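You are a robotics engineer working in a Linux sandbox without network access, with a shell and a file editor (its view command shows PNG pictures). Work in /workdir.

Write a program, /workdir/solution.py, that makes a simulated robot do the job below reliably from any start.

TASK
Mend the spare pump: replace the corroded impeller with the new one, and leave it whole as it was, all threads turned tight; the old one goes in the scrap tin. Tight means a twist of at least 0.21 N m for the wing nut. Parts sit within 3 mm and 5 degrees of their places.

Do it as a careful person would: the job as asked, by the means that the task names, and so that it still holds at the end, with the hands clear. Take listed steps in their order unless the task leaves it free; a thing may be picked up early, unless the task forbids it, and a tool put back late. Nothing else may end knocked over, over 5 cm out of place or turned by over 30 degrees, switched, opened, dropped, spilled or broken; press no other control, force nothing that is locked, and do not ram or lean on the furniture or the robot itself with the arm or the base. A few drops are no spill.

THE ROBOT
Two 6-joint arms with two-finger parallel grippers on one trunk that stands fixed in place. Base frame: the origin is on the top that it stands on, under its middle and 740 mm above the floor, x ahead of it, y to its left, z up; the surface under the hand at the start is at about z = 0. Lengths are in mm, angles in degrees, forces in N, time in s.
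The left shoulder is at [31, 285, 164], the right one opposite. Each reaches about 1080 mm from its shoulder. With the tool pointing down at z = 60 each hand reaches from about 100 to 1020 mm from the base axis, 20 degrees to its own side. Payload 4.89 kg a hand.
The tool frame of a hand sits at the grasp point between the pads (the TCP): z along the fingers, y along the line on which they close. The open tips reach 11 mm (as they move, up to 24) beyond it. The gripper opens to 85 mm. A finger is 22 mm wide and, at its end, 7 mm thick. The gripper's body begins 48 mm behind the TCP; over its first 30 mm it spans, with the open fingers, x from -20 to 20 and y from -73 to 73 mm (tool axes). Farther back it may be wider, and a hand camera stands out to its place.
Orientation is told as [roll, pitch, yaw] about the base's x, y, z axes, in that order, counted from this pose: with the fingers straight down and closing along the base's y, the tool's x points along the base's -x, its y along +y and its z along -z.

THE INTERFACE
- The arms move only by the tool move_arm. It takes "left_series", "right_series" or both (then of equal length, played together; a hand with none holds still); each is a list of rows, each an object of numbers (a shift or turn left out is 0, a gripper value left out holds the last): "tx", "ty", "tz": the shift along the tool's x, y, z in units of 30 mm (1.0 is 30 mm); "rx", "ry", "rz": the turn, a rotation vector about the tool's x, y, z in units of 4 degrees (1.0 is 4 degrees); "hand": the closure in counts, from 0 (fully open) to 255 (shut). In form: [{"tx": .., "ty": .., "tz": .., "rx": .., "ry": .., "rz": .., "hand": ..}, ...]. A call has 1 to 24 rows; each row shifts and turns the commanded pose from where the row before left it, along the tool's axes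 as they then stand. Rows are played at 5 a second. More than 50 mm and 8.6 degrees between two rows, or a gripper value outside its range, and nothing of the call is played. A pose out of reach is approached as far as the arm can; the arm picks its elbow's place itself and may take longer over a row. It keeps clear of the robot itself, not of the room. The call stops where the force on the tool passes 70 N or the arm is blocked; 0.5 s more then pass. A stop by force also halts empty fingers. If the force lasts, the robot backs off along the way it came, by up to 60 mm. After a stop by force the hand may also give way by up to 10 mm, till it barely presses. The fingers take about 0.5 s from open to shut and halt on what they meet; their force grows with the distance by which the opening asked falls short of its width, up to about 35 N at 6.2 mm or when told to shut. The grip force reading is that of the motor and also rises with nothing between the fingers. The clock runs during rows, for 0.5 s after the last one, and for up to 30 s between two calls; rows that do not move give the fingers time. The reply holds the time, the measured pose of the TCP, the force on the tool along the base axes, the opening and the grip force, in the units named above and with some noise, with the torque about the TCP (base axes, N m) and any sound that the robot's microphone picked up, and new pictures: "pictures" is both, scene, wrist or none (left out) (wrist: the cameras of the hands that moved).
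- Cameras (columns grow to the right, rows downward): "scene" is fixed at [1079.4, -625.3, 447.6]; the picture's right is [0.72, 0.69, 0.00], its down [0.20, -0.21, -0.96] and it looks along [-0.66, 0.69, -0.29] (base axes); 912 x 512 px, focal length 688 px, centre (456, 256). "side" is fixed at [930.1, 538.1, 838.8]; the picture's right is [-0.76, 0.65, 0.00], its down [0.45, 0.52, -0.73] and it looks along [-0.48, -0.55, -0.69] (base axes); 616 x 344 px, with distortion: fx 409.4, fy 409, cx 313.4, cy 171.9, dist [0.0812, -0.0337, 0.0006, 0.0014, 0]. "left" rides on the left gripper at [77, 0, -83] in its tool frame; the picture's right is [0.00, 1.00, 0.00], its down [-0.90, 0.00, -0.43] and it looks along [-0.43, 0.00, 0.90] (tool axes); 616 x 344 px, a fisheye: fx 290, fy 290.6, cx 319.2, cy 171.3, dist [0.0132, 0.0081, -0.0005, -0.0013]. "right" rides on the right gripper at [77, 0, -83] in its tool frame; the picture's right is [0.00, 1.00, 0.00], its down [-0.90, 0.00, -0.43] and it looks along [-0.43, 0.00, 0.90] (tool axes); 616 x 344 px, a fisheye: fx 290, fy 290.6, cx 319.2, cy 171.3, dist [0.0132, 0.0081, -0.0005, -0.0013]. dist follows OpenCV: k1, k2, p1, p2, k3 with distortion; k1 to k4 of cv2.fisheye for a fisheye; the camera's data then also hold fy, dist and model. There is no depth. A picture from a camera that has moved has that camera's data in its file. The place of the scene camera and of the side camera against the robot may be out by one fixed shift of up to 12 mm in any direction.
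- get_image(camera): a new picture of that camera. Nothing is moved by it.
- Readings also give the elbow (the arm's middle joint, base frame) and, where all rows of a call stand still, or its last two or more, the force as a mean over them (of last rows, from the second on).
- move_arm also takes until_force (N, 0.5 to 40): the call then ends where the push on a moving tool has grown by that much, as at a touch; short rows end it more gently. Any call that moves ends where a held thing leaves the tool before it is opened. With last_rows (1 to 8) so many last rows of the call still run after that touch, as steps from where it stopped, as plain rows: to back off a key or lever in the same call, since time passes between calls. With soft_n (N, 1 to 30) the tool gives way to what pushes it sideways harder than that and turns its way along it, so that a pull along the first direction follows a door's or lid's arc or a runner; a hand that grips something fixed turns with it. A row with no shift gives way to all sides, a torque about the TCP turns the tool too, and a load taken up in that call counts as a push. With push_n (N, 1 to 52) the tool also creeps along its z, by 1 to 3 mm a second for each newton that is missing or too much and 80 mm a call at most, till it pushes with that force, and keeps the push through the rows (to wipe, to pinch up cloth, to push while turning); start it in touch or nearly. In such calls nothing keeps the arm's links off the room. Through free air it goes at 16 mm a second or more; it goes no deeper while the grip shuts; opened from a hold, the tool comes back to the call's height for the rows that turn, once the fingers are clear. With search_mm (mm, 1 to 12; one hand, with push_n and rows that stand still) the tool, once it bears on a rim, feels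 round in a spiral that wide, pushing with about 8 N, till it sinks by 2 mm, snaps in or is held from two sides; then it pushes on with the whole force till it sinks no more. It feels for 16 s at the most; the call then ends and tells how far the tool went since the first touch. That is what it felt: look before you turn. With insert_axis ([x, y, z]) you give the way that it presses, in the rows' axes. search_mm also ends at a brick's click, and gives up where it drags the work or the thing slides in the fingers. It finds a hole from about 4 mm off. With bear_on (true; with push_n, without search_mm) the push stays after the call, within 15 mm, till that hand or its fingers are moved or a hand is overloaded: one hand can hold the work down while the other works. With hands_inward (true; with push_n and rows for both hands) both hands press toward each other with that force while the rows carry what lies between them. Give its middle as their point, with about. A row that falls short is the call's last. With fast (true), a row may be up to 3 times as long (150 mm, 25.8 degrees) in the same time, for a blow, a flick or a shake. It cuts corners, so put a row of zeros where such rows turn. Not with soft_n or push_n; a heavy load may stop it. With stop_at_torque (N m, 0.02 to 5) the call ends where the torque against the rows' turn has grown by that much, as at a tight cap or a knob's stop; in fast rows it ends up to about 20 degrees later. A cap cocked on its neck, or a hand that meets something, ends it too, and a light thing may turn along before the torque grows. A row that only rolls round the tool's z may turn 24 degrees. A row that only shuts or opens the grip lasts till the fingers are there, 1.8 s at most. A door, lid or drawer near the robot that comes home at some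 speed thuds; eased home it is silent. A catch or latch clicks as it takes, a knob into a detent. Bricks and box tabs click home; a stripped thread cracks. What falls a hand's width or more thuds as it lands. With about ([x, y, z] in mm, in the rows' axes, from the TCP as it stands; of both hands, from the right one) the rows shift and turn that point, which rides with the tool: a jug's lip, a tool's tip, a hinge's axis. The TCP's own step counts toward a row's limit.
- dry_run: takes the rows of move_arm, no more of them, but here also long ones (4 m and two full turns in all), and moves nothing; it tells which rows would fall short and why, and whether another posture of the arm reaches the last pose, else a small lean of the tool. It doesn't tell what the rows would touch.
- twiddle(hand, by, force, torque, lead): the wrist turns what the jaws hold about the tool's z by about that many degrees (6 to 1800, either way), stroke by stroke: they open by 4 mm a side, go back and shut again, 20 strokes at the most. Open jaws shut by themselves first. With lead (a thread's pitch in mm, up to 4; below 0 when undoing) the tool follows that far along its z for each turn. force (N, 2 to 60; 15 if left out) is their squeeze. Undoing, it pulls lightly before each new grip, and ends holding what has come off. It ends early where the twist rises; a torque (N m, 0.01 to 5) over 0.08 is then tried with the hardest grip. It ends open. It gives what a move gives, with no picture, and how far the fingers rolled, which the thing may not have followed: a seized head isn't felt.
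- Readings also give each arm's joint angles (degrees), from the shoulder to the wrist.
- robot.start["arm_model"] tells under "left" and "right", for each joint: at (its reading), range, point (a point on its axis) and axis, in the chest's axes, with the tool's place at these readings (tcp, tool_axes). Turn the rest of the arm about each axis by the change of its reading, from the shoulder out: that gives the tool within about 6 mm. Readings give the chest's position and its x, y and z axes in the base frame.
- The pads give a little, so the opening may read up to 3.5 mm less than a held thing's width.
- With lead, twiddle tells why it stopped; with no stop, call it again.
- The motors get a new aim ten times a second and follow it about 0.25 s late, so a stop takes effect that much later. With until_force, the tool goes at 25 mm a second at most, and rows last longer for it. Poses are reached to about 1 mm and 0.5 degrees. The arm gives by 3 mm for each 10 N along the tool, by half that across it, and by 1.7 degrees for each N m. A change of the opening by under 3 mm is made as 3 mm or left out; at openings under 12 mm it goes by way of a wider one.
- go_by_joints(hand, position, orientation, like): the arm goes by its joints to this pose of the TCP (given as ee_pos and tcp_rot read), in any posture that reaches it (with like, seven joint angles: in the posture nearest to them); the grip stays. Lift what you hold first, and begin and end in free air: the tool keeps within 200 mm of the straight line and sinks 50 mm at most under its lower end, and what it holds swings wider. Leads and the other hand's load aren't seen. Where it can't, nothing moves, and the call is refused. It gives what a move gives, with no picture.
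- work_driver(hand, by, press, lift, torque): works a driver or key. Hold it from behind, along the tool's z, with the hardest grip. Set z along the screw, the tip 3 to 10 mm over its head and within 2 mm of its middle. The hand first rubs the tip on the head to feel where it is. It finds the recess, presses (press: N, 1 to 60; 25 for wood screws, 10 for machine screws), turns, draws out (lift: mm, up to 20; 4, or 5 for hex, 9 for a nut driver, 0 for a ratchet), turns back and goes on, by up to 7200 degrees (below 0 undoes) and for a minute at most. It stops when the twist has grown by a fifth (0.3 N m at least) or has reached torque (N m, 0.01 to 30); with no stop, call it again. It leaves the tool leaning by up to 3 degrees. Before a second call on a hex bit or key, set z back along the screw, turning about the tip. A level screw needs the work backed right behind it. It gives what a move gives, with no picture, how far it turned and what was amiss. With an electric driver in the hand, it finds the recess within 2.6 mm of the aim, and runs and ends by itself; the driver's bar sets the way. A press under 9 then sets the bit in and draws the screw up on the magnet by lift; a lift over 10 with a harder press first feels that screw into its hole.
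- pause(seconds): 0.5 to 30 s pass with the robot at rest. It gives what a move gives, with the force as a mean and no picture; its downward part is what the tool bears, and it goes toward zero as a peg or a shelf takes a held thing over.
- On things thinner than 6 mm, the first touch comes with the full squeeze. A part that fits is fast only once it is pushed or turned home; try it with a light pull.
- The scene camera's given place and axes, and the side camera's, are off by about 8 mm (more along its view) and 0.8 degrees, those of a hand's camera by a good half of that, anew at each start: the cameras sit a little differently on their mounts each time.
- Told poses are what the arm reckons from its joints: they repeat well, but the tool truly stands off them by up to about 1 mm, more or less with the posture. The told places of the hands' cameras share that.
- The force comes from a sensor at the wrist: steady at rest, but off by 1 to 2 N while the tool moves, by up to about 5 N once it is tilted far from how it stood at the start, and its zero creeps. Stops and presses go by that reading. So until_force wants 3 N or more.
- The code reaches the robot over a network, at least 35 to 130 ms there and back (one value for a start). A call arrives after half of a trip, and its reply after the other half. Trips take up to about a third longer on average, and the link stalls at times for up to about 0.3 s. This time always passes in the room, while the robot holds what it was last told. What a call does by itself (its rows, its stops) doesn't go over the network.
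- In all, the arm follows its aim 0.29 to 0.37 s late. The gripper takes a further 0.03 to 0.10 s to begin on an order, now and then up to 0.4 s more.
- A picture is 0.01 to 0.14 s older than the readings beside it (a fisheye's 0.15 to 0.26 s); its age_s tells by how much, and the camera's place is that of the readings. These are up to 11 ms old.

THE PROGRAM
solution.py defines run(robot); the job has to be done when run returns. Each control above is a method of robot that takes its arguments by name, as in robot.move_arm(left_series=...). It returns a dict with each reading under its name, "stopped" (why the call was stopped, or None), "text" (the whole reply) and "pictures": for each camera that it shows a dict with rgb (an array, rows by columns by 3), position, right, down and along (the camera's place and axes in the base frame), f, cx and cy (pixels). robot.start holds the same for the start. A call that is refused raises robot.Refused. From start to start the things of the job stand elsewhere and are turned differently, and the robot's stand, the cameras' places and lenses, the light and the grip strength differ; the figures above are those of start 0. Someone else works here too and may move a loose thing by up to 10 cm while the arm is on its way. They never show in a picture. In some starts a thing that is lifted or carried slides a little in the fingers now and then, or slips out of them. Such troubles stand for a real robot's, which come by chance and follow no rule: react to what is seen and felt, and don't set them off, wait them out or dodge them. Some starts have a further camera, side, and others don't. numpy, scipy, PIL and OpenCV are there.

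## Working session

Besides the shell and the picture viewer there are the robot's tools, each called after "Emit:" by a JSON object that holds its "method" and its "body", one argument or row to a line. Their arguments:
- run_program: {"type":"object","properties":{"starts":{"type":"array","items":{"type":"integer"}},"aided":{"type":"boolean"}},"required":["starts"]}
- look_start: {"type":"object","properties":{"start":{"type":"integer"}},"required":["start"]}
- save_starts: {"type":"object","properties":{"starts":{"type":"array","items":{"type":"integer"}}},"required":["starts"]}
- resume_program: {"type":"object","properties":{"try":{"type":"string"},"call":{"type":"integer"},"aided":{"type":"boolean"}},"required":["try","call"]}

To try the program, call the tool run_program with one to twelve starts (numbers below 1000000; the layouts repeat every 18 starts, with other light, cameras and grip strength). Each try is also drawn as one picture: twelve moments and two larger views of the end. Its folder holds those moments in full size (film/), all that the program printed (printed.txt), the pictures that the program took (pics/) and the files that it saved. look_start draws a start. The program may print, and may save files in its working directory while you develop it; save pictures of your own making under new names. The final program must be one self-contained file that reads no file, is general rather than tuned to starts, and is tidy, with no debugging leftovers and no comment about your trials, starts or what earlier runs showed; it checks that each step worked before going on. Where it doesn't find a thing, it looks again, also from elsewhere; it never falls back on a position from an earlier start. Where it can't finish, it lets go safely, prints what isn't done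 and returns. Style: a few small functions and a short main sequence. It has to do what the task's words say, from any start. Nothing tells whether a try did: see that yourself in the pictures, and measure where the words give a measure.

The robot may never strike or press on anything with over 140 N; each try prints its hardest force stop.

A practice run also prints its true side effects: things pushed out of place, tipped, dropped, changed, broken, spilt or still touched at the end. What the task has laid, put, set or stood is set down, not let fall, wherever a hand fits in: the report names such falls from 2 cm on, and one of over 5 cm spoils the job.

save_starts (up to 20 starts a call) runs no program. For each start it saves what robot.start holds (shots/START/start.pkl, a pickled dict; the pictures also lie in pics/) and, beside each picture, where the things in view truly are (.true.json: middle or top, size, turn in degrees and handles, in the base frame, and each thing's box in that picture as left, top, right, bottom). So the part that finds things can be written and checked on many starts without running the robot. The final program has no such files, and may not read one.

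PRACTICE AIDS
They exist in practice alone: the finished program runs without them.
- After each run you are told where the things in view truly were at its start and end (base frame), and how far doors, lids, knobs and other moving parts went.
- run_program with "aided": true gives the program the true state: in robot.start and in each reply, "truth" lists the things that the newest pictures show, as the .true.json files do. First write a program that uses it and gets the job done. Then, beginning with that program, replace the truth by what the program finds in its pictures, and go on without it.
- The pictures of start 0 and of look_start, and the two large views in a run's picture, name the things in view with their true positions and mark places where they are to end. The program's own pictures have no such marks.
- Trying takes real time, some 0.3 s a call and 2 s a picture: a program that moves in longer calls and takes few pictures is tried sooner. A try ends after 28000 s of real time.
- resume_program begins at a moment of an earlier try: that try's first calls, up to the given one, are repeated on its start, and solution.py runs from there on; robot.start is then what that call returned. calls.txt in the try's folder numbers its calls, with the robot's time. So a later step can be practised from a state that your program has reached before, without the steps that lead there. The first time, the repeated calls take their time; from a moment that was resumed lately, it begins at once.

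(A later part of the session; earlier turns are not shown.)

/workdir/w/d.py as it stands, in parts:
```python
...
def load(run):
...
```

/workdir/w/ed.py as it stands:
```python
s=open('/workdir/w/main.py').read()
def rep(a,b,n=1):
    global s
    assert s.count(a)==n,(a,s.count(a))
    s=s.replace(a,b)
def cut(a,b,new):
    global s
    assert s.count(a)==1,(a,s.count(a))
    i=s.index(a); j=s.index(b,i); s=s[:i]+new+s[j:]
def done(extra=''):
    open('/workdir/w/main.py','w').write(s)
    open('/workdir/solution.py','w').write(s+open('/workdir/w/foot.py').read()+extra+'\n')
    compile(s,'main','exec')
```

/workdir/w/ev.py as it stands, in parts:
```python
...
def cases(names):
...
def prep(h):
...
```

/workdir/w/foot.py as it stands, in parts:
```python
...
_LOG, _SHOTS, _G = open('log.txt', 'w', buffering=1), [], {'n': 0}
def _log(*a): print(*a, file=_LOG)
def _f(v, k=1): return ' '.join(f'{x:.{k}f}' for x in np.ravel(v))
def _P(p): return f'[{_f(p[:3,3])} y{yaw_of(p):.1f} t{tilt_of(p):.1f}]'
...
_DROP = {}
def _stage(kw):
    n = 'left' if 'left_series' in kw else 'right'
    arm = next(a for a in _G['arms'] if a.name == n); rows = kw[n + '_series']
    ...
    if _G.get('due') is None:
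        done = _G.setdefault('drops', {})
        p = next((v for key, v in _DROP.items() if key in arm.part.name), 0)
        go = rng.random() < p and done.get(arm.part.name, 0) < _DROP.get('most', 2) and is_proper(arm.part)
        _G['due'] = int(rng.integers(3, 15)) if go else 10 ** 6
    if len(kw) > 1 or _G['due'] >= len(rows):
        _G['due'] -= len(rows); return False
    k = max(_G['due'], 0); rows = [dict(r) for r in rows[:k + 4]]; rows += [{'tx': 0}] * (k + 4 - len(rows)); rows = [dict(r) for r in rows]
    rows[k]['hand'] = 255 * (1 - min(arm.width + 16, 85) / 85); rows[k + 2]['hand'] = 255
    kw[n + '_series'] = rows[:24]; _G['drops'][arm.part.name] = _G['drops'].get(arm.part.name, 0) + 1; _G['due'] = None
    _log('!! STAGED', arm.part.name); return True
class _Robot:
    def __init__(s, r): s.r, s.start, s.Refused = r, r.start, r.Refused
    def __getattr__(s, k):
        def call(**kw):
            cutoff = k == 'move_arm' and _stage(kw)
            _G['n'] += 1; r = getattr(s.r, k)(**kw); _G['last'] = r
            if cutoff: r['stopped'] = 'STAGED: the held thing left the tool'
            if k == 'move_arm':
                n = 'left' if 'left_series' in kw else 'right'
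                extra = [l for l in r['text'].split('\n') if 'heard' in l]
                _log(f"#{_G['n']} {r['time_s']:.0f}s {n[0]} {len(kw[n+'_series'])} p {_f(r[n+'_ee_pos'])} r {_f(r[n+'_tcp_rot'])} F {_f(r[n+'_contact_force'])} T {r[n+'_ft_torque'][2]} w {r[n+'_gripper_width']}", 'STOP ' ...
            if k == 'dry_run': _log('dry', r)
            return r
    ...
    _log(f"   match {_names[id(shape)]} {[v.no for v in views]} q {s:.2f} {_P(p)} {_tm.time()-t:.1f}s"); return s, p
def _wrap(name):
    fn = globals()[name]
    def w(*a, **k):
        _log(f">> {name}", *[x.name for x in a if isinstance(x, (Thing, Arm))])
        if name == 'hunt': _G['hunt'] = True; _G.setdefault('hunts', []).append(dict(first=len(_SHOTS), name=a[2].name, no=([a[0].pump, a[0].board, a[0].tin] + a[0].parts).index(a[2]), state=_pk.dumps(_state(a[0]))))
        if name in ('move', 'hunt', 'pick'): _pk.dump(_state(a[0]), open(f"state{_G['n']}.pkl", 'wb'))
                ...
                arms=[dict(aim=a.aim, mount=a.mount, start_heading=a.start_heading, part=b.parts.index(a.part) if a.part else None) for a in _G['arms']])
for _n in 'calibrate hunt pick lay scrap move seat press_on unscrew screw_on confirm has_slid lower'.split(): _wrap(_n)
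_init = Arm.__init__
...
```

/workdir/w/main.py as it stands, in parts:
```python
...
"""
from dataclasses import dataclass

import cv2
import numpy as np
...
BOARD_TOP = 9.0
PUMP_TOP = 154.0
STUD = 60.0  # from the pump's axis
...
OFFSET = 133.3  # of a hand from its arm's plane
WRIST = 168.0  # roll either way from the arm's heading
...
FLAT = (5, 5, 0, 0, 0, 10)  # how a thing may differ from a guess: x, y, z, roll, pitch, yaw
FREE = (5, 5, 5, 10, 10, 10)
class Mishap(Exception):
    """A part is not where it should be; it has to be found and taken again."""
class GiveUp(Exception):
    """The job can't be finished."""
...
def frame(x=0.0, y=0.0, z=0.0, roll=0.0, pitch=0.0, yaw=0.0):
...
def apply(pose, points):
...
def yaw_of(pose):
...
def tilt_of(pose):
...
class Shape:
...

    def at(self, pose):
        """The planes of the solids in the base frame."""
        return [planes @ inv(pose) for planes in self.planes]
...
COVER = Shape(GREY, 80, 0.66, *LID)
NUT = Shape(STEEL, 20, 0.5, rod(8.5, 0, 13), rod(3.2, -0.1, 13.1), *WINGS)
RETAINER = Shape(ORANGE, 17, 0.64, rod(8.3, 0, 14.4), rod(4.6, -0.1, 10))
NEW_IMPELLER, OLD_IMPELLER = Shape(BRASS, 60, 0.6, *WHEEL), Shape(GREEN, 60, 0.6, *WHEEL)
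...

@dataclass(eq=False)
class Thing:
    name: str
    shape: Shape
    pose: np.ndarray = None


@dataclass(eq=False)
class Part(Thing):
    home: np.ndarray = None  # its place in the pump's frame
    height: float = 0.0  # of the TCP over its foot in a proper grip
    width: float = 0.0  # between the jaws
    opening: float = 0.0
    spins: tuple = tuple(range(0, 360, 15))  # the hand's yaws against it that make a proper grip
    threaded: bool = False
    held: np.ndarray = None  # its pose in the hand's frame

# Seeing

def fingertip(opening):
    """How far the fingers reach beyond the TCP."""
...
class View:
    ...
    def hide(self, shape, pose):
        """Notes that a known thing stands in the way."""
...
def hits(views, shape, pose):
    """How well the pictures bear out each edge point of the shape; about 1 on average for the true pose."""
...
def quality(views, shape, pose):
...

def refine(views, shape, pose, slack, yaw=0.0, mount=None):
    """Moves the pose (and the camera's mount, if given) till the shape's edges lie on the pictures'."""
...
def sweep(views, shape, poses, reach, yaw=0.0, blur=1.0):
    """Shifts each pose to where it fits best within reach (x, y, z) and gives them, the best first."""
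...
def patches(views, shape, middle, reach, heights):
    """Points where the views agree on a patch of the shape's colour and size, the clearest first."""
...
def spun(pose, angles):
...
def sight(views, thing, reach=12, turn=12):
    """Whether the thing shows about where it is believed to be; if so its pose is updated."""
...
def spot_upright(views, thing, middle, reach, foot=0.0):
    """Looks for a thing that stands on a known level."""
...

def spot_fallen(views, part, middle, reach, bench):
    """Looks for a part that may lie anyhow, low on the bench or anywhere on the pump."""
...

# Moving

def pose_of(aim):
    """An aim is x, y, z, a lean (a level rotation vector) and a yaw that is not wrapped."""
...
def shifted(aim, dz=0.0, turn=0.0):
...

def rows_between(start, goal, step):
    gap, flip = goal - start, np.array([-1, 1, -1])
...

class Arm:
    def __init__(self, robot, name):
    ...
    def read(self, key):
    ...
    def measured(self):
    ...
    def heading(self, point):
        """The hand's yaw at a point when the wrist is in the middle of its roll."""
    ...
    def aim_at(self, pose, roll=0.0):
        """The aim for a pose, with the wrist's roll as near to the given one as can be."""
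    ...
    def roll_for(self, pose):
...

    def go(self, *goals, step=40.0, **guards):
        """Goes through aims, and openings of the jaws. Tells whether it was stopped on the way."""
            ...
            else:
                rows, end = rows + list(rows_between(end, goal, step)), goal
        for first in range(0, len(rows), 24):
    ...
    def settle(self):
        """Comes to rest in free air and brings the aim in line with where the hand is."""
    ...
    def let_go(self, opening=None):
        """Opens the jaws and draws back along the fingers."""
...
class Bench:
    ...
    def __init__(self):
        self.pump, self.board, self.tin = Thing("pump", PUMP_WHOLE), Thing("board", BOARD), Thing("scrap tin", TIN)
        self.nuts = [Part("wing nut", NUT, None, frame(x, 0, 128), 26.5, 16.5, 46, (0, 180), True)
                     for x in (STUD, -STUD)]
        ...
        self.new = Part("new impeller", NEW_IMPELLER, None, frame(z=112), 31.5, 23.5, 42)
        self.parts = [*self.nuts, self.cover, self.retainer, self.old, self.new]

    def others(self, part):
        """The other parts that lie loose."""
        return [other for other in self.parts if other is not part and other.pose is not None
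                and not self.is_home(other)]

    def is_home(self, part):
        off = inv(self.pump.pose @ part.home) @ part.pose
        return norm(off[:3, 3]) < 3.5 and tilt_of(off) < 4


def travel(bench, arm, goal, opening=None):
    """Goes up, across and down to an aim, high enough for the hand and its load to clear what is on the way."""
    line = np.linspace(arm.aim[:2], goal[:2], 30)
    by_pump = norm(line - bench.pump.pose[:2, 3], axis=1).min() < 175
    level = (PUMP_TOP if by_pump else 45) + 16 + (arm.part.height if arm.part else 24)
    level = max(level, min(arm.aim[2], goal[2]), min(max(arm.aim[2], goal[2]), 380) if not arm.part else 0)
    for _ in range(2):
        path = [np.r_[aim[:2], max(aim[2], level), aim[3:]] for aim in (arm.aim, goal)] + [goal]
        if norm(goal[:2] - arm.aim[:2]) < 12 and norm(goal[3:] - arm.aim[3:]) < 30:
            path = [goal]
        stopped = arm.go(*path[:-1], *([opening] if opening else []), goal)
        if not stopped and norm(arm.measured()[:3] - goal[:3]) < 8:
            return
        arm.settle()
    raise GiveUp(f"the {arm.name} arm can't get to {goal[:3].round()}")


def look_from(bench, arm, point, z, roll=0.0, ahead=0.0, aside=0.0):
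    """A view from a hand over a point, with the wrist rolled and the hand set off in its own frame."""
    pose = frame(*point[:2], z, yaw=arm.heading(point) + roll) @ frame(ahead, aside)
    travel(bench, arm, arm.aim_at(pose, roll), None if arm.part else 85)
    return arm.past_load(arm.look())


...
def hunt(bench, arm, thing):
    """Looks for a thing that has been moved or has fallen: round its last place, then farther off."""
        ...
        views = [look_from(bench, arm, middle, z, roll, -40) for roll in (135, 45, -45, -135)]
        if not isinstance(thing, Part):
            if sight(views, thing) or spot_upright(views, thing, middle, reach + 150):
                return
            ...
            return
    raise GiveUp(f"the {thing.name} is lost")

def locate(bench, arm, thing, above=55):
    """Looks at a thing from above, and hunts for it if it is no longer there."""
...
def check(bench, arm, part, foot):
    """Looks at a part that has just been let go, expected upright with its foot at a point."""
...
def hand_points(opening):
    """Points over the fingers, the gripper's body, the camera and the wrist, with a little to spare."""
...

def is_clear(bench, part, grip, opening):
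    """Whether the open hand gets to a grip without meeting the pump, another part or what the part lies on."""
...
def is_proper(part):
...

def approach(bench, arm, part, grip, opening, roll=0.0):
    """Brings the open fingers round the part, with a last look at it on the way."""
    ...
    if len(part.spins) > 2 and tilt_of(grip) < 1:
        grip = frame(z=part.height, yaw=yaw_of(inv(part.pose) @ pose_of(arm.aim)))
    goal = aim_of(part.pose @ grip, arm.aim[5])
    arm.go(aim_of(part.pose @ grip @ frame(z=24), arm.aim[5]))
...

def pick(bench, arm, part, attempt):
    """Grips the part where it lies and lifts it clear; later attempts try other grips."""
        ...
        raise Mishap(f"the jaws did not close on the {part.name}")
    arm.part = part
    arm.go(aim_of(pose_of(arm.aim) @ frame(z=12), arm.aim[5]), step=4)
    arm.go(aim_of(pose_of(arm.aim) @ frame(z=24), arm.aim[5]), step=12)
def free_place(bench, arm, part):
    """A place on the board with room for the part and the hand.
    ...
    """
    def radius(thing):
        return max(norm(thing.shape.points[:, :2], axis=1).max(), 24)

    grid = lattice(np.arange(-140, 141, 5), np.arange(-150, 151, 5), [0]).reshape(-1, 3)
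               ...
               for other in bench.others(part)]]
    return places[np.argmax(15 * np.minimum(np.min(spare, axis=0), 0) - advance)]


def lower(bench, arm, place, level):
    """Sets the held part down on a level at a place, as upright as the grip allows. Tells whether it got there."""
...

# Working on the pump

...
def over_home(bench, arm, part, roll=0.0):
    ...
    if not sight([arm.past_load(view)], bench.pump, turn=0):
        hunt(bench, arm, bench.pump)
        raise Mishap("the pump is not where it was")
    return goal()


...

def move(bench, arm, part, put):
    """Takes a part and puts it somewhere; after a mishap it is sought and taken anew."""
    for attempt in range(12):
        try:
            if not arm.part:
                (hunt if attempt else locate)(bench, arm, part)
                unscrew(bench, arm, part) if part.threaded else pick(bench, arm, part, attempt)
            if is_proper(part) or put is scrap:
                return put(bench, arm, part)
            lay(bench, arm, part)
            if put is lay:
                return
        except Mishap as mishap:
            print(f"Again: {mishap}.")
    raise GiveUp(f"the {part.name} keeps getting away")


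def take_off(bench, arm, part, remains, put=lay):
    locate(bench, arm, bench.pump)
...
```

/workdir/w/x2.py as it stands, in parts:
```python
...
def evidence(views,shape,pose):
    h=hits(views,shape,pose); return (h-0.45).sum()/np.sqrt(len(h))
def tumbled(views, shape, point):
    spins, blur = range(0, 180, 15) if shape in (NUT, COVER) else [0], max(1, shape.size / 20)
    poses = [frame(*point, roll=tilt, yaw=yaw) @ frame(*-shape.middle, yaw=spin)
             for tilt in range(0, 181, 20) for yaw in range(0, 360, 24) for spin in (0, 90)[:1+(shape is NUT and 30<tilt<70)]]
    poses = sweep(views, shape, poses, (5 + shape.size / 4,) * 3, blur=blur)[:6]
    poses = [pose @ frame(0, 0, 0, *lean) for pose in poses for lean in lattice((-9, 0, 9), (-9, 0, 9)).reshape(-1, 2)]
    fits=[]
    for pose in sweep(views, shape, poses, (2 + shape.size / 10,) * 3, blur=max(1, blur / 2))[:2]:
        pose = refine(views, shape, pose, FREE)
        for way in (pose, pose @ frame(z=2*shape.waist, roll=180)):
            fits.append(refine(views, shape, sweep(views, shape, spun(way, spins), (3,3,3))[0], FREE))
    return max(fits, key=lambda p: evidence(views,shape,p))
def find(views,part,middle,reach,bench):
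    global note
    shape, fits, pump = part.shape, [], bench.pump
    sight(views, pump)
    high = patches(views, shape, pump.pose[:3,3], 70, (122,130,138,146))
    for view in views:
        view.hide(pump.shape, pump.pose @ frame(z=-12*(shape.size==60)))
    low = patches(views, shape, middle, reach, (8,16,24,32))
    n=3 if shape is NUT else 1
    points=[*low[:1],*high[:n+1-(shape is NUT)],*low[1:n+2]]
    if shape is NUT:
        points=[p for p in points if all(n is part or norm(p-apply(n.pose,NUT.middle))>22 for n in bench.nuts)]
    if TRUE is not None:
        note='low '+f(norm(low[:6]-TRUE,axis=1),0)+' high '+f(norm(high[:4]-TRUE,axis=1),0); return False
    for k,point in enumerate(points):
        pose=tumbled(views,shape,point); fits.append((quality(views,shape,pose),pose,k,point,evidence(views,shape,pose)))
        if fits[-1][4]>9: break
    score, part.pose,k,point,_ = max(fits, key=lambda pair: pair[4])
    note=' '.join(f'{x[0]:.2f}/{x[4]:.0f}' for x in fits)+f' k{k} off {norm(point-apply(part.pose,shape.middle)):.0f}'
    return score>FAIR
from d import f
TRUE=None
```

```bash
cd /workdir; grep -v "^dry" runs/022_start0/log.txt | cut -c1-1100
```

```text
450 200 60 0 0 8 {'stopped': None, 'text': 'every row is in reach', 'every row is in reach': '', 'truth': [{'name': 'pump motor', 'centre': [492.0, 8.0, 71.0], 'size': [150.0, 151.0, 142.0], 'yaw': 50.0, 'tilt': 0, 'foot_top_z': [0.0, 142.0]}, {'name': 'new impeller', 'centre': [387.0, 359.0, 19.0], 'size': [66.0, 66.0, 20.0], 'yaw': 80.0, 'tilt': 0, 'foot_top_z': [9.0, 29.0]}, {'name': 'pump cover', 'centre': [493.0, 7.0, 138.0], 'size': [141.0, 94.0, 32.0], 'yaw': 50.0, 'tilt': 0, 'foot_top_z': [122.0, 154.0]}, {'name': 'wing nut', 'centre': [531.0, 53.0, 139.0], 'size': [33.0, 17.0, 22.0], 'yaw':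 50.0, 'tilt': 0, 'foot_top_z': [128.0, 150.0]}, {'name': 'wing nut', 'centre': [454.0, -38.0, 139.0], 'size': [33.0, 17.0, 22.0], 'yaw': 50.0, 'tilt': 0, 'foot_top_z': [128.0, 150.0]}, {'name': 'spare scrap', 'top': [437.0, -239.0, 4.0], 'size': [144.0, 144.0], 'yaw': 106.0}, {'name': 'pump board', 'centre': [461.0, 365.0, 5.0], 'size': [280.0, 300.0, 9.0], 'yaw': 91.0, 'tilt': 0, 'foot_top_z': [0.0, 9.0]}, {'name': 'scrap tin', 'centre': [437.0, -239.0, 16.0], 'size': [150.0, 150.0, 32.0
450 200 60 60 63 11 {'stopped': None, 'text': 'every row is in reach', 'every row is in reach': '', 'truth': [{'name': 'pump motor', 'centre': [492.0, 8.0, 71.0], 'size': [150.0, 151.0, 142.0], 'yaw': 50.0, 'tilt': 0, 'foot_top_z': [0.0, 142.0]}, {'name': 'new impeller', 'centre': [387.0, 359.0, 19.0], 'size': [66.0, 66.0, 20.0], 'yaw': 80.0, 'tilt': 0, 'foot_top_z': [9.0, 29.0]}, {'name': 'pump cover', 'centre': [493.0, 7.0, 138.0], 'size': [141.0, 94.0, 32.0], 'yaw': 50.0, 'tilt': 0, 'foot_top_z': [122.0, 154.0]}, {'name': 'wing nut', 'centre': [531.0, 53.0, 139.0], 'size': [33.0, 17.0, 22.0], 'yaw': 50.0, 'tilt': 0, 'foot_top_z': [128.0, 150.0]}, {'name': 'wing nut', 'centre': [454.0, -38.0, 139.0], 'size': [33.0, 17.0, 22.0], 'yaw': 50.0, 'tilt': 0, 'foot_top_z': [128.0, 150.0]}, {'name': 'spare scrap', 'top': [437.0, -239.0, 4.0], 'size': [144.0, 144.0], 'yaw': 106.0}, {'name': 'pump board', 'centre': [461.0, 365.0, 5.0], 'size': [280.0, 300.0, 9.0], 'yaw': 91.0, 'tilt': 0, 'foot_top_z': [0.0, 9.0]}, {'name': 'scrap tin', 'centre': [437.0, -239.0, 16.0], 'size': [150.0, 150.0, 3
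450 200 60 60 -120 17 {'stopped': None, 'text': 'every row is in reach', 'every row is in reach': '', 'truth': [{'name': 'pump motor', 'centre': [492.0, 8.0, 71.0], 'size': [150.0, 151.0, 142.0], 'yaw': 50.0, 'tilt': 0, 'foot_top_z': [0.0, 142.0]}, {'name': 'new impeller', 'centre': [387.0, 359.0, 19.0], 'size': [66.0, 66.0, 20.0], 'yaw': 80.0, 'tilt': 0, 'foot_top_z': [9.0, 29.0]}, {'name': 'pump cover', 'centre': [493.0, 7.0, 138.0], 'size': [141.0, 94.0, 32.0], 'yaw': 50.0, 'tilt': 0, 'foot_top_z': [122.0, 154.0]}, {'name': 'wing nut', 'centre': [531.0, 53.0, 139.0], 'size': [33.0, 17.0, 22.0], 'yaw': 50.0, 'tilt': 0, 'foot_top_z': [128.0, 150.0]}, {'name': 'wing nut', 'centre': [454.0, -38.0, 139.0], 'size': [33.0, 17.0, 22.0], 'yaw': 50.0, 'tilt': 0, 'foot_top_z': [128.0, 150.0]}, {'name': 'spare scrap', 'top': [437.0, -239.0, 4.0], 'size': [144.0, 144.0], 'yaw': 106.0}, {'name': 'pump board', 'centre': [461.0, 365.0, 5.0], 'size': [280.0, 300.0, 9.0], 'yaw': 91.0, 'tilt': 0, 'foot_top_z': [0.0, 9.0]}, {'name': 'scrap tin', 'centre': [437.0, -239.0, 16.0], 'size': [150.0, 150.0,
450 200 60 60 150 21 {'stopped': None, 'text': "left hand would fall short: row 21 (row 21: the arm would meet the robot's body; short by 14.0 mm and 7.0 degrees; no clear posture reaches the last pose from here; it does with the tool turned by [6.0, -4.0, 13.0] degrees about the base axes)", 'left hand would fall short': "row 21 (row 21: the arm would meet the robot's body; short by 14.0 mm and 7.0 degrees; no clear posture reaches the last pose from here; it does with the tool turned by [6.0, -4.0, 13.0] degrees about the base axes)", 'truth': [{'name': 'pump motor', 'centre': [492.0, 8.0, 71.0], 'size': [150.0, 151.0, 142.0], 'yaw': 50.0, 'tilt': 0, 'foot_top_z': [0.0, 142.0]}, {'name': 'new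 impeller', 'centre': [387.0, 359.0, 19.0], 'size': [66.0, 66.0, 20.0], 'yaw': 80.0, 'tilt': 0, 'foot_top_z': [9.0, 29.0]}, {'name': 'pump cover', 'centre': [493.0, 7.0, 138.0], 'size': [141.0, 94.0, 32.0], 'yaw': 50.0, 'tilt': 0, 'foot_top_z': [122.0, 154.0]}, {'name': 'wing nut', 'centre': [531.0, 53.0, 139.0], 'size': [33.0, 17.0, 22.0], 'yaw': 50.0, 'tilt': 0, 'foot_top_z': [128.0, 150.0]},
339 295 66 60 0 10 {'stopped': None, 'text': 'every row is in reach', 'every row is in reach': '', 'truth': [{'name': 'pump motor', 'centre': [492.0, 8.0, 71.0], 'size': [150.0, 151.0, 142.0], 'yaw': 50.0, 'tilt': 0, 'foot_top_z': [0.0, 142.0]}, {'name': 'new impeller', 'centre': [387.0, 359.0, 19.0], 'size': [66.0, 66.0, 20.0], 'yaw': 80.0, 'tilt': 0, 'foot_top_z': [9.0, 29.0]}, {'name': 'pump cover', 'centre': [493.0, 7.0, 138.0], 'size': [141.0, 94.0, 32.0], 'yaw': 50.0, 'tilt': 0, 'foot_top_z': [122.0, 154.0]}, {'name': 'wing nut', 'centre': [531.0, 53.0, 139.0], 'size': [33.0, 17.0, 22.0], 'yaw': 50.0, 'tilt': 0, 'foot_top_z': [128.0, 150.0]}, {'name': 'wing nut', 'centre': [454.0, -38.0, 139.0], 'size': [33.0, 17.0, 22.0], 'yaw': 50.0, 'tilt': 0, 'foot_top_z': [128.0, 150.0]}, {'name': 'spare scrap', 'top': [437.0, -239.0, 4.0], 'size': [144.0, 144.0], 'yaw': 106.0}, {'name': 'pump board', 'centre': [461.0, 365.0, 5.0], 'size': [280.0, 300.0, 9.0], 'yaw': 91.0, 'tilt': 0, 'foot_top_z': [0.0, 9.0]}, {'name': 'scrap tin', 'centre': [437.0, -239.0, 16.0], 'size': [150.0, 150.0, 32
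620 90 40 60 -20 9 {'stopped': None, 'text': 'every row is in reach', 'every row is in reach': '', 'truth': [{'name': 'pump motor', 'centre': [492.0, 8.0, 71.0], 'size': [150.0, 151.0, 142.0], 'yaw': 50.0, 'tilt': 0, 'foot_top_z': [0.0, 142.0]}, {'name': 'new impeller', 'centre': [387.0, 359.0, 19.0], 'size': [66.0, 66.0, 20.0], 'yaw': 80.0, 'tilt': 0, 'foot_top_z': [9.0, 29.0]}, {'name': 'pump cover', 'centre': [493.0, 7.0, 138.0], 'size': [141.0, 94.0, 32.0], 'yaw': 50.0, 'tilt': 0, 'foot_top_z': [122.0, 154.0]}, {'name': 'wing nut', 'centre': [531.0, 53.0, 139.0], 'size': [33.0, 17.0, 22.0], 'yaw': 50.0, 'tilt': 0, 'foot_top_z': [128.0, 150.0]}, {'name': 'wing nut', 'centre': [454.0, -38.0, 139.0], 'size': [33.0, 17.0, 22.0], 'yaw': 50.0, 'tilt': 0, 'foot_top_z': [128.0, 150.0]}, {'name': 'spare scrap', 'top': [437.0, -239.0, 4.0], 'size': [144.0, 144.0], 'yaw': 106.0}, {'name': 'pump board', 'centre': [461.0, 365.0, 5.0], 'size': [280.0, 300.0, 9.0], 'yaw': 91.0, 'tilt': 0, 'foot_top_z': [0.0, 9.0]}, {'name': 'scrap tin', 'centre': [437.0, -239.0, 16.0], 'size': [150.0, 150.0, 32
620 -200 40 60 -40 13 {'stopped': None, 'text': 'left hand would fall short: row 9, 10, 11, 12, 13 (row 9: joint 3 at its end (1 is at the shoulder); short by 23.0 mm and 3.0 degrees; no clear posture reaches the last pose from here)', 'left hand would fall short': 'row 9, 10, 11, 12, 13 (row 9: joint 3 at its end (1 is at the shoulder); short by 23.0 mm and 3.0 degrees; no clear posture reaches the last pose from here)', 'truth': [{'name': 'pump motor', 'centre': [492.0, 8.0, 71.0], 'size': [150.0, 151.0, 142.0], 'yaw': 50.0, 'tilt': 0, 'foot_top_z': [0.0, 142.0]}, {'name': 'new impeller', 'centre': [387.0, 359.0, 19.0], 'size': [66.0, 66.0, 20.0], 'yaw': 80.0, 'tilt': 0, 'foot_top_z': [9.0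, 29.0]}, {'name': 'pump cover', 'centre': [493.0, 7.0, 138.0], 'size': [141.0, 94.0, 32.0], 'yaw': 50.0, 'tilt': 0, 'foot_top_z': [122.0, 154.0]}, {'name': 'wing nut', 'centre': [531.0, 53.0, 139.0], 'size': [33.0, 17.0, 22.0], 'yaw': 50.0, 'tilt': 0, 'foot_top_z': [128.0, 150.0]}, {'name': 'wing nut', 'centre': [454.0, -38.0, 139.0], 'size': [33.0, 17.0, 22.0], 'yaw': 50.0, 'tilt': 0, 'foot_top_
1300 0 50 0 0 22 {'stopped': None, 'text': 'left hand would fall short: row 10, 11, 12, 13, 14, 15, 16, 17, 18, 19, 20, 21, 22 (row 10: joint 3 at its end (1 is at the shoulder); short by 11.0 mm and 0.0 degrees; no clear posture reaches the last pose from here)', 'left hand would fall short': 'row 10, 11, 12, 13, 14, 15, 16, 17, 18, 19, 20, 21, 22 (row 10: joint 3 at its end (1 is at the shoulder); short by 11.0 mm and 0.0 degrees; no clear posture reaches the last pose from here)', 'truth': [{'name': 'pump motor', 'centre': [492.0, 8.0, 71.0], 'size': [150.0, 151.0, 142.0], 'yaw': 50.0, 'tilt': 0, 'foot_top_z': [0.0, 142.0]}, {'name': 'new impeller', 'centre': [387.0, 359.0, 19.0], 'size': [66.0, 66.0, 20.0], 'yaw': 80.0, 'tilt': 0, 'foot_top_z': [9.0, 29.0]}, {'name': 'pump cover', 'centre': [493.0, 7.0, 138.0], 'size': [141.0, 94.0, 32.0], 'yaw': 50.0, 'tilt': 0, 'foot_top_z': [122.0, 154.0]}, {'name': 'wing nut', 'centre': [531.0, 53.0, 139.0], 'size': [33.0, 17.0, 22.0], 'yaw': 50.0, 'tilt': 0, 'foot_top_z': [128.0, 150.0]}, {'name': 'wing nut', 'centre': [454.0, -38.0, 139.0],
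450 200 120 -90 -117 19 {'stopped': None, 'text': 'left hand would fall short: row 19 (row 19: joint 6 at its end (1 is at the shoulder); short by 5.0 mm and 3.0 degrees; another posture of the arm reaches the last pose)', 'left hand would fall short': 'row 19 (row 19: joint 6 at its end (1 is at the shoulder); short by 5.0 mm and 3.0 degrees; another posture of the arm reaches the last pose)', 'truth': [{'name': 'pump motor', 'centre': [492.0, 8.0, 71.0], 'size': [150.0, 151.0, 142.0], 'yaw': 50.0, 'tilt': 0, 'foot_top_z': [0.0, 142.0]}, {'name': 'new impeller', 'centre': [387.0, 359.0, 19.0], 'size': [66.0, 66.0, 20.0], 'yaw': 80.0, 'tilt': 0, 'foot_top_z': [9.0, 29.0]}, {'name': 'pump cover', 'centre': [493.0, 7.0, 138.0], 'size': [141.0, 94.0, 32.0], 'yaw': 50.0, 'tilt': 0, 'foot_top_z': [122.0, 154.0]}, {'name': 'wing nut', 'centre': [531.0, 53.0, 139.0], 'size': [33.0, 17.0, 22.0], 'yaw': 50.0, 'tilt': 0, 'foot_top_z': [128.0, 150.0]}, {'name': 'wing nut', 'centre': [454.0, -38.0, 139.0], 'size': [33.0, 17.0, 22.0], 'yaw': 50.0, 'tilt': 0, 'foot_top_z': [128.0, 150.0]}, {'name'
{'at': [12.27, 2.76, 0.0, 84.21, 86.97, 90.01, 12.25], 'range': [[-170.0, 170.0], [-95.0, 112.0], [0.0, 0.0], [2.0, 164.0], [-66.0, 273.0], [-170.0, 170.0], [-175.0, 175.0]], 'point': [[60.0, 420.0, 0.0], [30.7, 285.2, 0.0], [30.7, 285.2, 0.0], [78.5, 408.8, 424.5], [461.0, 325.6, 445.3], [434.0, 201.5, 445.3], [531.7, 180.3, 345.3]], 'axis': [[0.0, 0.0, -1.0], [0.2125, 0.9772, 0.0], [0.0, 0.0, 0.0], [0.2125, 0.9772, 0.0], [-0.2125, -0.9772, 0.0], [0.9772, -0.2125, 0.0], [-0.0001, -0.0002, 1.0]], 'slides': [False, False, False, False, False, False, False], 'tcp': [531.8, 180.3, 203.2], 'tool_axes': [[-1.0, 0.0003, -0.0001], [0.0003, 1.0, 0.0002], [0.0001, 0.0002, -1.0]]}
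maxrss 106 cpu 1.606208075
```

```bash
cd /workdir/w; cp main.py main_v2.py; python3 - <<'E'
from ed import *
rep('from dataclasses import dataclass\n','from dataclasses import dataclass\nfrom itertools import product\n')
cut('@dataclass(eq=False)\nclass Part(','# Seeing','''@dataclass(eq=False)
class Part(Thing):
    home: np.ndarray = None  # its place in the pump's frame
    height: float = 0.0  # of the TCP over its foot in a proper grip
    width: float = 0.0  # between the jaws
    opening: float = 0.0
    holds: tuple = ()  # for rough grips: x, z and yaw of a spot on it, its width there, least and most pitch
    spins: tuple = tuple(range(0, 360, 15))  # the hand's yaws against it that make a proper grip
    threaded: bool = False
    held: np.ndarray = None  # its pose in the hand's frame
    rough: bool = False  # held just to be stood up or scrapped
    misses: int = 0


''')
rep('''def refine(''','''def evidence(views, shape, pose):
    """How far the hits stand out from chance, so that a half-hidden fit counts for less; nil under the bench."""
    found = hits(views, shape, pose)
    return (found - 0.45).sum() / np.sqrt(len(found)) * (shape.lowest(pose) > -4)


def refine(''')
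rep('''    def at(self, pose):
''','''    def lowest(self, pose):
        return apply(pose, self.points)[:, 2].min()

    def at(self, pose):
''')
cut('def spot_fallen(','# Moving','''def tumbled(views, shape, point):
    """The best fit of a shape that lies anyhow near a point, sought from coarse to fine and either way up."""
    spins, blur = range(0, 180, 15) if shape in (NUT, COVER) else [0], max(1, shape.size / 20)
    poses = [frame(*point, roll=tilt, yaw=yaw) @ frame(*-shape.middle)
             for tilt in range(0, 181, 20) for yaw in range(0, 360, 24)]
    poses = sweep(views, shape, poses, (5 + shape.size / 4,) * 3, blur=blur)[:6]
    poses = [pose @ frame(0, 0, 0, *lean) for pose in poses for lean in product((-9, 0, 9), repeat=2)]
    poses = sweep(views, shape, poses, (2 + shape.size / 10,) * 3, blur=max(1, blur / 2))[:2]
    ways = [refine(views, shape, pose, FREE) @ flip
            for pose in poses for flip in (frame(), frame(z=2 * shape.waist, roll=180))]
    fits = [refine(views, shape, sweep(views, shape, spun(way, spins), (3, 3, 3))[0], FREE) for way in ways]
    return max(fits, key=lambda pose: evidence(views, shape, pose))


def steadied(views, part, pose):
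    """The same pose but truly upright, on a known level if one is near, unless the pictures speak against that."""
    level = next((z for z in (part.home[2, 3], BOARD_TOP, 0) if abs(z - pose[2, 3]) < 3), pose[2, 3])
    upright = refine(views, part.shape, frame(*pose[:2, 3], level, yaw=yaw_of(pose)), FLAT)
    fair = tilt_of(pose) < 10 and evidence(views, part.shape, upright) > 0.75 * evidence(views, part.shape, pose)
    return upright if fair else pose


def spot_fallen(views, part, middle, reach, bench):
    """Looks for a part that may lie anyhow, on the bench or on top of the pump."""
    shape, pump = part.shape, bench.pump
    high = patches(views, shape, pump.pose[:3, 3], 70, (122, 130, 138, 146))
    for view in views:
        view.hide(pump.shape, pump.pose @ frame(z=-12 * (part in (bench.old, bench.new))))
    low = patches(views, shape, middle, reach, (8, 16, 24, 32))
    twins = [apply(other.pose, shape.middle) for other in bench.parts if other.shape is shape and other is not part]
    for point in (*low[:1], *high[:2], *low[1:5 if shape is NUT else 3]):
        pose = tumbled(views, shape, point)
        if evidence(views, shape, pose) > 5.5 and all(norm(apply(pose, shape.middle) - twin) > 14 for twin in twins):
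            part.pose = max(spun(steadied(views, part, pose), (0, 180)), key=lambda way: way[:3, 0] @ part.pose[:3, 0])
            return True
    return False


''')
cut('def rows_between(','class Arm:','''def rows_between(start, goal, count):
    gap, flip = goal - start, np.array([-1, 1, -1])
    for i in range(count):
        move = inv(pose_of(start + gap * i / count)) @ pose_of(start + gap * (i + 1) / count)
        shift, spin = move[:3, 3] * flip / 30, Rotation.from_matrix(move[:3, :3]).as_rotvec(degrees=True) * flip / 4
        yield dict(zip(("tx", "ty", "tz", "rx", "ry", "rz"), np.r_[shift, spin].round(8).tolist()))


def count_rows(gap, step):
    turn = 8 if gap[:5].any() else 22.6
    return int(np.ceil(max(norm(gap[:3]) / step, (norm(gap[3:5]) + abs(gap[5])) / turn, 1)))


''')
rep("rows + list(rows_between(end, goal, step)), goal","rows + list(rows_between(end, goal, count_rows(goal - end, step))), goal")
rep('''    def go(self, *goals''','''    def wrist(self, pose):
        """The middles of the wrist's two joints and of the forearm's end."""
        outer = apply(pose, (0, 0, 242))
        across = frame(yaw=self.heading(outer))[:3, 1]
        inner = outer + 100 * np.cross(pose[:3, 2], across) / norm(np.cross(pose[:3, 2], across))
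        return np.array([outer, inner, inner + OFFSET * self.side * across])

    def reaches(self, path):
        rows = [row for start, goal in zip([self.aim, *path], path) for row in rows_between(start, goal, 6)]
        return "fall short" not in self.robot.dry_run(**{f"{self.name}_series": rows})["text"]

    def go(self, *goals''')
cut('        self.nuts = [Part("wing nut"','        self.parts = [','''        wings, hub = (0, 15, 90, 33.5, -180, 180), (0, 13, 0, 23.5, -45, 45)
        barrel, rim = (0, 7, 0, 17, -180, 180), (0, 1.5, 0, 66, -180, 180)
        knob, ear = [(0, 22, yaw, 38, -60, 60) for yaw in (0, 90)], (-63, 3, 90, 21, -180, 0)
        self.nuts = [Part("wing nut", NUT, None, frame(x, 0, 128), 26.5, 16.5, 46, (wings, barrel), (0, 180), True)
                     for x in (STUD, -STUD)]
        self.cover = Part("cover", COVER, None, frame(z=122), 36, 38, 60, (*knob, ear), (90, 270))
        self.retainer = Part("shaft retainer", RETAINER, None, frame(z=132), 28, 17, 35, (barrel,))
        self.old = Part("corroded impeller", OLD_IMPELLER, None, frame(z=112), 31.5, 23.5, 42, (hub, rim))
        self.new = Part("new impeller", NEW_IMPELLER, None, frame(z=112), 31.5, 23.5, 42, (hub, rim))
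''')
cut('    def others(self, part):','def look_from(','''    def others(self, part):
        return [other for other in self.parts if other is not part and other.pose is not None]

    def is_home(self, part):
        off = inv(self.pump.pose @ part.home) @ part.pose
        return norm(off[:3, 3]) < 3.5 and tilt_of(off) < 4

    def in_tin(self, pose):
        return abs(apply(inv(self.tin.pose), pose[:3, 3]) - (0, 0, -20)).max() < 50


def route(bench, arm, goal):
    """The way up, across and down to an aim, high enough for the hand and its load to clear what lies between."""
    if norm(goal[:2] - arm.aim[:2]) < 12 and norm(goal[3:] - arm.aim[3:]) < 30:
        return [goal]
    part, line = arm.part, np.linspace(arm.aim[:2], goal[:2], 30)
    hang = 24 if not part else norm(apply(part.held, part.shape.points), axis=1).max() if part.rough else part.height
    by_pump = norm(line - bench.pump.pose[:2, 3], axis=1).min() < 175 or norm(goal[3:5] - arm.aim[3:5]) > 20
    level = (PUMP_TOP if by_pump else 45) + 16 + hang
    level = max(level, min(arm.aim[2], goal[2]), min(max(arm.aim[2], goal[2]), 380) if not part else 0)
    return [np.r_[aim[:2], max(aim[2], level), aim[3:]] for aim in (arm.aim, goal)] + [goal]


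def travel(bench, arm, goal, opening=None):
    for _ in range(2):
        stopped = arm.go(*route(bench, arm, goal)[:-1], *([opening] if opening else []), goal)
        if not stopped and norm(arm.measured()[:3] - goal[:3]) < 8:
            return
        arm.settle()
    raise GiveUp(f"the {arm.name} arm can't get to {goal[:3].round()}")


''')
cut('''        if not isinstance(thing, Part):
''','''    raise GiveUp(f"the {thing.name} is lost")''','''        if isinstance(thing, Part):
            if spot_fallen(views, thing, middle, reach, bench):
                return
        elif sight(views, thing) or spot_upright(views, thing, middle, reach + 150):
            return
''')
cut('def is_clear(','def approach(','''def is_clear(bench, arm, part, pose, opening, floor):
    """Whether the open hand gets to a pose, from above and then along its fingers, without meeting anything."""
    way = [frame(z=up) @ pose @ frame(z=back) for up, back in ((120, 32), (80, 32), (40, 32), (0, 32), (0, 16), (0, 0))]
    points = np.vstack([apply(step, hand_points(opening)) for step in way])
    things = [bench.pump, *bench.others(part), *[bench.tin] * (not bench.in_tin(frame(*pose[:2, 3])))]
    if points[:, 2].min() < floor or abs(arm.roll_for(pose)) > WRIST or any(
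            ((points @ planes[:, :3].T + planes[:, 3]).max(1) < -2.6).any()
            for thing in things for planes in thing.shape.at(thing.pose)):
        return False
    if tilt_of(pose) < 2:
        return True
    joints = arm.wrist(pose)
    by_pump = norm(joints[:, :2] - bench.pump.pose[:2, 3], axis=1) < 140
    path = [*route(bench, arm, arm.aim_at(way[3])), arm.aim_at(pose)]
    return (joints[:, 2] > 75 + PUMP_TOP * by_pump).all() and arm.reaches(path)


def strain(arm, pose):
    """How awkward a pose is; a wrist that leans back towards the robot may meet the leaflet."""
    inwards = max(0, 480 - norm(arm.wrist(pose)[0, :2]))
    return abs(arm.roll_for(pose)) / 20 + tilt_of(pose) * (0.5 + inwards / 100)


def righting(part, held):
    """The tilt that is left, and the hand's pitch, that stand a held part most nearly upright on a board."""
    def fault(turn):
        return tilt_of(turn @ held) + 5 * max(0, part.shape.lowest(turn @ held) - apply(turn, hand)[:, 2].min() - 4)

    hand = hand_points(part.width)
    return min((fault(frame(pitch=pitch)), pitch) for pitch in range(-60, 61, 5))


def rough_grips(bench, part):
    """Grips from any side, with their cost: (cost, hand's pose in the part's frame, width, opening)."""
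    for (x, z, yaw, width, least, most), (ahead, depth) in product(part.holds, ((0, 7), (4, 4), (-4, 4))):
        for pitch in range(least, most + 1, 15):
            grip = frame(yaw=yaw) @ frame(x, 0, z, pitch=pitch) @ frame(ahead, 0, fingertip(width) - depth)
            yield (part is not bench.old) * 2 * righting(part, inv(grip))[0] - 5 * depth, grip, width, width + 16


def choose_grip(bench, arm, part):
    """The best clear grip, a proper one if can be; after misses chance has a say."""
    luck = np.random.default_rng(part.misses)
    for part.rough, grips in enumerate(([(0, frame(z=part.height), part.width, part.opening)], rough_grips(bench, part))):
        ways = [(cost, frame(yaw=spin) @ grip, *jaws) for cost, grip, *jaws in grips for spin in part.spins]
        ways = [way for way in ways if tilt_of(part.pose @ way[1]) < 66]
        ways.sort(key=lambda way: way[0] + strain(arm, part.pose @ way[1]) + 25 * part.misses * luck.random())
        for _, grip, width, opening in ways:
            if is_clear(bench, arm, part, part.pose @ grip, opening, part.shape.lowest(part.pose) + 0.5):
                return grip, width, opening
    raise GiveUp(f"the {part.name} lies where the hand can't take it")


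''')
rep('''        grip = frame(z=part.height, yaw=yaw_of(inv(part.pose) @ pose_of(arm.aim)))
''','''        grip = frame(yaw=yaw_of(inv(part.pose @ grip) @ pose_of(arm.aim))) @ grip
''')
cut('def pick(','    arm.part = part\n','''def pick(bench, arm, part):
    """Grips the part where it lies and lifts it clear."""
    grip, width, opening = choose_grip(bench, arm, part)
    part.misses += 1
    approach(bench, arm, part, grip, opening)
    arm.go(0)
    part.held = inv(arm.pose) @ part.pose
    part.held[1, 3] -= apply(part.held, part.shape.middle)[1]
    if abs(arm.width - width) > 4.5:
        arm.let_go(opening)
        raise Mishap(f"the jaws did not close on the {part.name}")
    part.misses = 0
''')
rep('''    def radius(thing):
        return max(norm(thing.shape.points[:, :2], axis=1).max(), 24)
''','''    def radius(thing):
        return max(thing.shape.radius, 24)
''')
rep("np.minimum(np.min(spare, axis=0), 0) - advance","np.minimum(np.min(spare, axis=0), 40 * part.rough) - advance")
cut('def lower(','# Working on the pump','''def lower(bench, arm, place, level, pitch=0):
    """Lowers the held part onto a level at a place. Tells whether it got there."""
    def pose(yaw):
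        turn = frame(pitch=pitch, yaw=yaw)
        x, y, _ = apply(turn @ part.held, part.shape.middle)
        low = min(part.shape.lowest(turn @ part.held), apply(turn, hand_points(arm.width))[:, 2].min())
        return frame(place[0] - x, place[1] - y, level - low) @ turn

    part = arm.part
    poses = [pose(arm.aim[5] + turn) for turn in sorted(range(-180, 180, 15), key=abs)]
    poses.sort(key=lambda way: strain(arm, way) if pitch else 0)
    goal = next((arm.aim_at(way) for way in poses if is_clear(bench, arm, part, way, arm.width + 20, level - 1)), None)
    if goal is None:
        raise GiveUp(f"there is no room to set the {part.name} down")
    travel(bench, arm, shifted(goal, 38))
    arm.go(shifted(goal, -12), step=4, until_force=3)
    return arm.aim[2] < goal[2] + 7


def lay(bench, arm, part):
    """Stands the held part on the board."""
    if not lower(bench, arm, free_place(bench, arm, part), BOARD_TOP):
        for other in bench.others(part):
            if other is not bench.old and not bench.is_home(other):
                locate(bench, arm, other, 90)
        lower(bench, arm, free_place(bench, arm, part), BOARD_TOP)
    arm.let_go()
    check(bench, arm, part, (*part.pose[:2, 3], BOARD_TOP))
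    if tilt_of(part.pose) > 10:
        raise Mishap(f"the {part.name} does not stand upright")


def stand_up(bench, arm, part):
    """Sets a roughly held part on the board as nearly upright as the grip allows."""
    lower(bench, arm, free_place(bench, arm, part), BOARD_TOP, righting(part, part.held)[1])
    arm.let_go()


def scrap(bench, arm, part):
    """Lays the held part in the tin."""
    locate(bench, arm, bench.tin, 150)
    lower(bench, arm, bench.tin.pose[:2, 3], 4)
    arm.let_go()
    check(bench, arm, part, (*part.pose[:2, 3], 4))
    if not bench.in_tin(part.pose):
        raise Mishap(f"the {part.name} is not in the tin")


''')
cut('def move(','def take_off(','''def move(bench, arm, part, put):
    """Takes a part and puts it somewhere; after a mishap it is sought and taken anew."""
    for attempt in range(12):
        try:
            (hunt if attempt else locate)(bench, arm, part)
            if put is scrap and bench.in_tin(part.pose):
                return
            (unscrew if part.threaded else pick)(bench, arm, part)
            if put is scrap or not part.rough:
                return put(bench, arm, part)
            stand_up(bench, arm, part)
        except Mishap as mishap:
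            print(f"Again: {mishap}.")
    raise GiveUp(f"the {part.name} keeps getting away")


''')
rep('''        hunt(bench, arm, bench.pump)
        raise Mishap("the pump is not where it was")
    return goal()
''','''        hunt(bench, arm, bench.pump)
        travel(bench, arm, shifted(goal(), 165 - part.home[2, 3]))
    return goal()
''')
f=open('foot.py').read()
f=f.replace(" and is_proper(arm.part)"," and not arm.part.rough").replace("if k == 'dry_run': _log('dry', r)","if k == 'dry_run': _log('dry', r['text'][:150])").replace("'calibrate hunt","'stand_up calibrate hunt")
f=f.replace("""        _G['due'] = int(rng.integers(3, 15)) if go else 10 ** 6
""","""        _G['due'] = int(rng.integers(3, 15)) if go else 10 ** 6
        _G['edge'] = go and rng.random() < _DROP.get('edge', 0) and rng.uniform(*{20: (50, 70), 17: (30, 60), 60: (35, 70), 80: (30, 80)}[arm.part.shape.size])
    if _G['edge']:
        if len(kw) > 1: return False
        pose, c = pose_of(arm.aim), _G['bench'].pump.pose[:2, 3]; r0 = norm(pose[:2, 3] - c); prev = pose[:2, 3].copy()
        for k, r in enumerate(rows):
            g = lambda *n: np.array([r.get(x, 0) for x in n]) * (-1, 1, -1)
            step = frame(*g('tx', 'ty', 'tz') * 30); step[:3, :3] = Rotation.from_rotvec(g('rx', 'ry', 'rz') * 4, degrees=True).as_matrix()
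            ra, rb = norm(pose[:2, 3] - c), norm((pose @ step)[:2, 3] - c)
            if (ra - _G['edge']) * (rb - _G['edge']) < 0 and abs(ra - rb) > 8 and k < 18:
                fr = (_G['edge'] - ra) / (rb - ra)
                kw[n + '_series'] = rows[:k] + [{x: v * fr for x, v in r.items()}, {'tx': 0}, {'hand': 255 * (1 - min(arm.width + 20, 85) / 85)}, {'tx': 0}, {'tx': 0}, {'hand': 255}]
                _G['drops'][arm.part.name] = _G['drops'].get(arm.part.name, 0) + 1; _G['due'] = None
                _log('!! STAGED edge', arm.part.name); return True
            pose = pose @ step
        return False
""").replace("""        if name == 'hunt': _G['hunt'] = True;""","""        if isinstance(a[0], Bench): _G['bench'] = a[0]
        if name == 'hunt': _G['hunt'] = True;""")
f=f.replace("def _wrap(name):","""_tumbled = tumbled
def tumbled(views, shape, point):
    t = _tm.time(); p = _tumbled(views, shape, point)
    _log(f"   tumbled {_f(point,0)} -> {_P(p)} q {quality(views, shape, p):.2f} e {evidence(views, shape, p):.1f} {_tm.time()-t:.0f}s"); return p
def _wrap(name):""")
open('foot.py','w').write(f)
done("_DROP.update(nut=0.4, cover=0.5, retainer=0.5, impeller=0.6, edge=1, most=1)")
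E
cat > x3.py <<'E'
from main import *
def find(views,part,middle,reach,bench): return spot_fallen(views,part,middle,reach,bench)
E
cat > tg.py <<'E'
from ev import *
import pickle
class R:
    start=pickle.load(open('/workdir/shots/0/start.pkl','rb'))
    def dry_run(s,**k): return {'text':'ok'}
arm=Arm(R(),'left')
C=list(cases(sys.argv[1].split(',')))
for i in map(int,sys.argv[2:]):
    h=C[i]; V,mid=prep(h); part=h['thing']; b=h['bench']
    if not spot_fallen(V,part,mid,150,b): print(i,'miss'); continue
    t=time.time()
    try:
        g,w,o=choose_grip(b,arm,part); print(i,part.name,P(part.pose),'rough',part.rough,'hand',P(part.pose@g),'phi',round(tilt_of(g)),w,o,righting(part,inv(g)),f'{time.time()-t:.1f}s')
    except GiveUp as e: print(i,part.name,P(part.pose),e,f'{time.time()-t:.1f}s')
E
(OMP_NUM_THREADS=1 python3 tg.py nut 2 4 6 12 14 15 16 17 > /tmp/a.txt 2>&1 &  OMP_NUM_THREADS=1 python3 tg.py retainer,cover,impeller 0 3 7 10 13 15 26 28 29 30 32 33 35 36 40 43 45 52; wait; cat /tmp/a.txt)
```

```text
0 cover [542.1 29.3 113.0 y109.5 t60.7] rough 0 hand [532.0 59.0 130.6 y19.5 t60.7] phi 0 38 60 (np.float64(0.0), 0) 0.0s
3 shaft retainer [355.2 282.8 9.0 y130.2 t0.0] rough 0 hand [355.2 282.8 37.0 y-4.8 t0.0] phi 0 17 35 (np.float64(0.0), 0) 0.0s
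7 cover [483.1 122.7 8.4 y34.9 t10.9] rough 0 hand [483.0 115.8 43.8 y-55.1 t10.9] phi 0 38 60 (np.float64(0.0), 0) 0.0s
10 corroded impeller [448.6 -108.6 18.3 y108.2 t179.3] rough 1 hand [448.5 -108.5 28.3 y-116.1 t0.7] phi 180 66 82 (np.float64(120.00000000000001), 60) 0.6s
13 cover [624.2 87.0 32.0 y104.6 t179.4] rough 1 hand [632.7 10.1 37.2 y-83.3 t60.0] phi 120 21 37 (np.float64(59.99999999999999), -60) 0.2s
15 corroded impeller [559.4 -17.1 112.0 y119.6 t0.0] rough 0 hand [559.4 -17.1 143.5 y-30.4 t0.0] phi 0 23.5 42 (np.float64(1.2074182697257333e-06), 0) 0.0s
26 shaft retainer [454.5 102.3 15.1 y-167.1 t178.1] rough 1 hand [456.6 108.6 26.7 y-107.8 t31.9] phi 150 17 33 (np.float64(103.32503103832062), 50) 1.2s
28 cover [352.1 146.9 0.0 y26.1 t0.0] rough 0 hand [352.1 146.9 36.0 y-63.9 t0.0] phi 0 38 60 (np.float64(0.0), 0) 0.0s
29 shaft retainer [467.6 33.1 122.4 y97.9 t0.0] rough 0 hand [467.6 33.1 150.4 y-37.1 t0.0] phi 0 17 35 (np.float64(0.0), 0) 0.0s
30 corroded impeller [464.4 36.2 122.6 y126.4 t0.0] rough 0 hand [464.4 36.2 154.1 y-23.6 t0.0] phi 0 23.5 42 (np.float64(1.2074182697257333e-06), 0) 0.0s
32 cover [606.4 140.3 39.6 y-109.2 t179.8] rough 1 hand [674.9 176.0 45.1 y27.6 t59.8] phi 120 21 37 (np.float64(59.99999999999999), -60) 0.2s
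33 shaft retainer [501.7 -46.2 127.1 y-179.9 t86.1] rough 1 hand [501.8 -67.1 141.7 y-89.9 t56.1] phi 30 17 33 (np.float64(0.0), -30) 0.3s
35 new impeller [590.4 68.2 18.2 y88.4 t179.7] rough 1 hand [599.1 63.4 22.5 y-28.5 t59.9] phi 120 66 82 (np.float64(70.0), -50) 0.4s
36 new impeller [563.8 67.6 27.9 y-105.9 t179.4] rough 1 hand [573.3 64.8 32.2 y-17.1 t59.7] phi 120 66 82 (np.float64(70.0), -50) 0.4s
40 cover [579.0 40.9 32.5 y-136.6 t179.3] rough 1 hand [656.2 44.9 38.6 y3.2 t59.4] phi 120 21 37 (np.float64(59.99999999999999), -60) 0.2s
43 new impeller [520.6 74.5 33.3 y-148.9 t169.1] rough 1 hand [530.7 71.4 36.8 y-16.6 t64.1] phi 105 66 82 (np.float64(59.99999999999999), -45) 0.4s
45 shaft retainer [400.5 47.3 127.8 y77.7 t90.6] rough 1 hand [407.6 46.0 144.2 y168.1 t0.8] phi 90 17 33 (np.float64(29.999999999999993), 60) 0.6s
52 new impeller [353.2 52.3 5.5 y0.6 t6.6] rough 0 hand [354.5 48.9 36.8 y-29.4 t6.6] phi 0 23.5 42 (np.float64(0.0), 0) 0.0s
2 wing nut [521.5 120.7 8.1 y-6.3 t88.9] the wing nut lies where the hand can't take it 0.9s
4 wing nut [505.3 35.6 6.2 y22.0 t87.9] the wing nut lies where the hand can't take it 0.7s
6 wing nut [530.8 -47.2 128.0 y57.6 t0.0] rough 0 hand [530.8 -47.2 154.5 y-122.4 t0.0] phi 0 16.5 46 (np.float64(0.0), 0) 0.0s
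12 wing nut [583.8 2.0 11.3 y53.7 t114.9] rough 1 hand [595.2 -4.4 24.8 y-32.2 t10.4] phi 105 33.5 49.5 (np.float64(65.0), -40) 0.4s
14 wing nut [367.2 146.2 7.2 y89.9 t91.1] the wing nut lies where the hand can't take it 0.4s
15 miss
16 wing nut [421.6 -114.3 7.5 y69.3 t88.4] the wing nut lies where the hand can't take it 0.7s
17 wing nut [525.1 53.2 7.5 y-32.8 t90.4] the wing nut lies where the hand can't take it 0.8s
```

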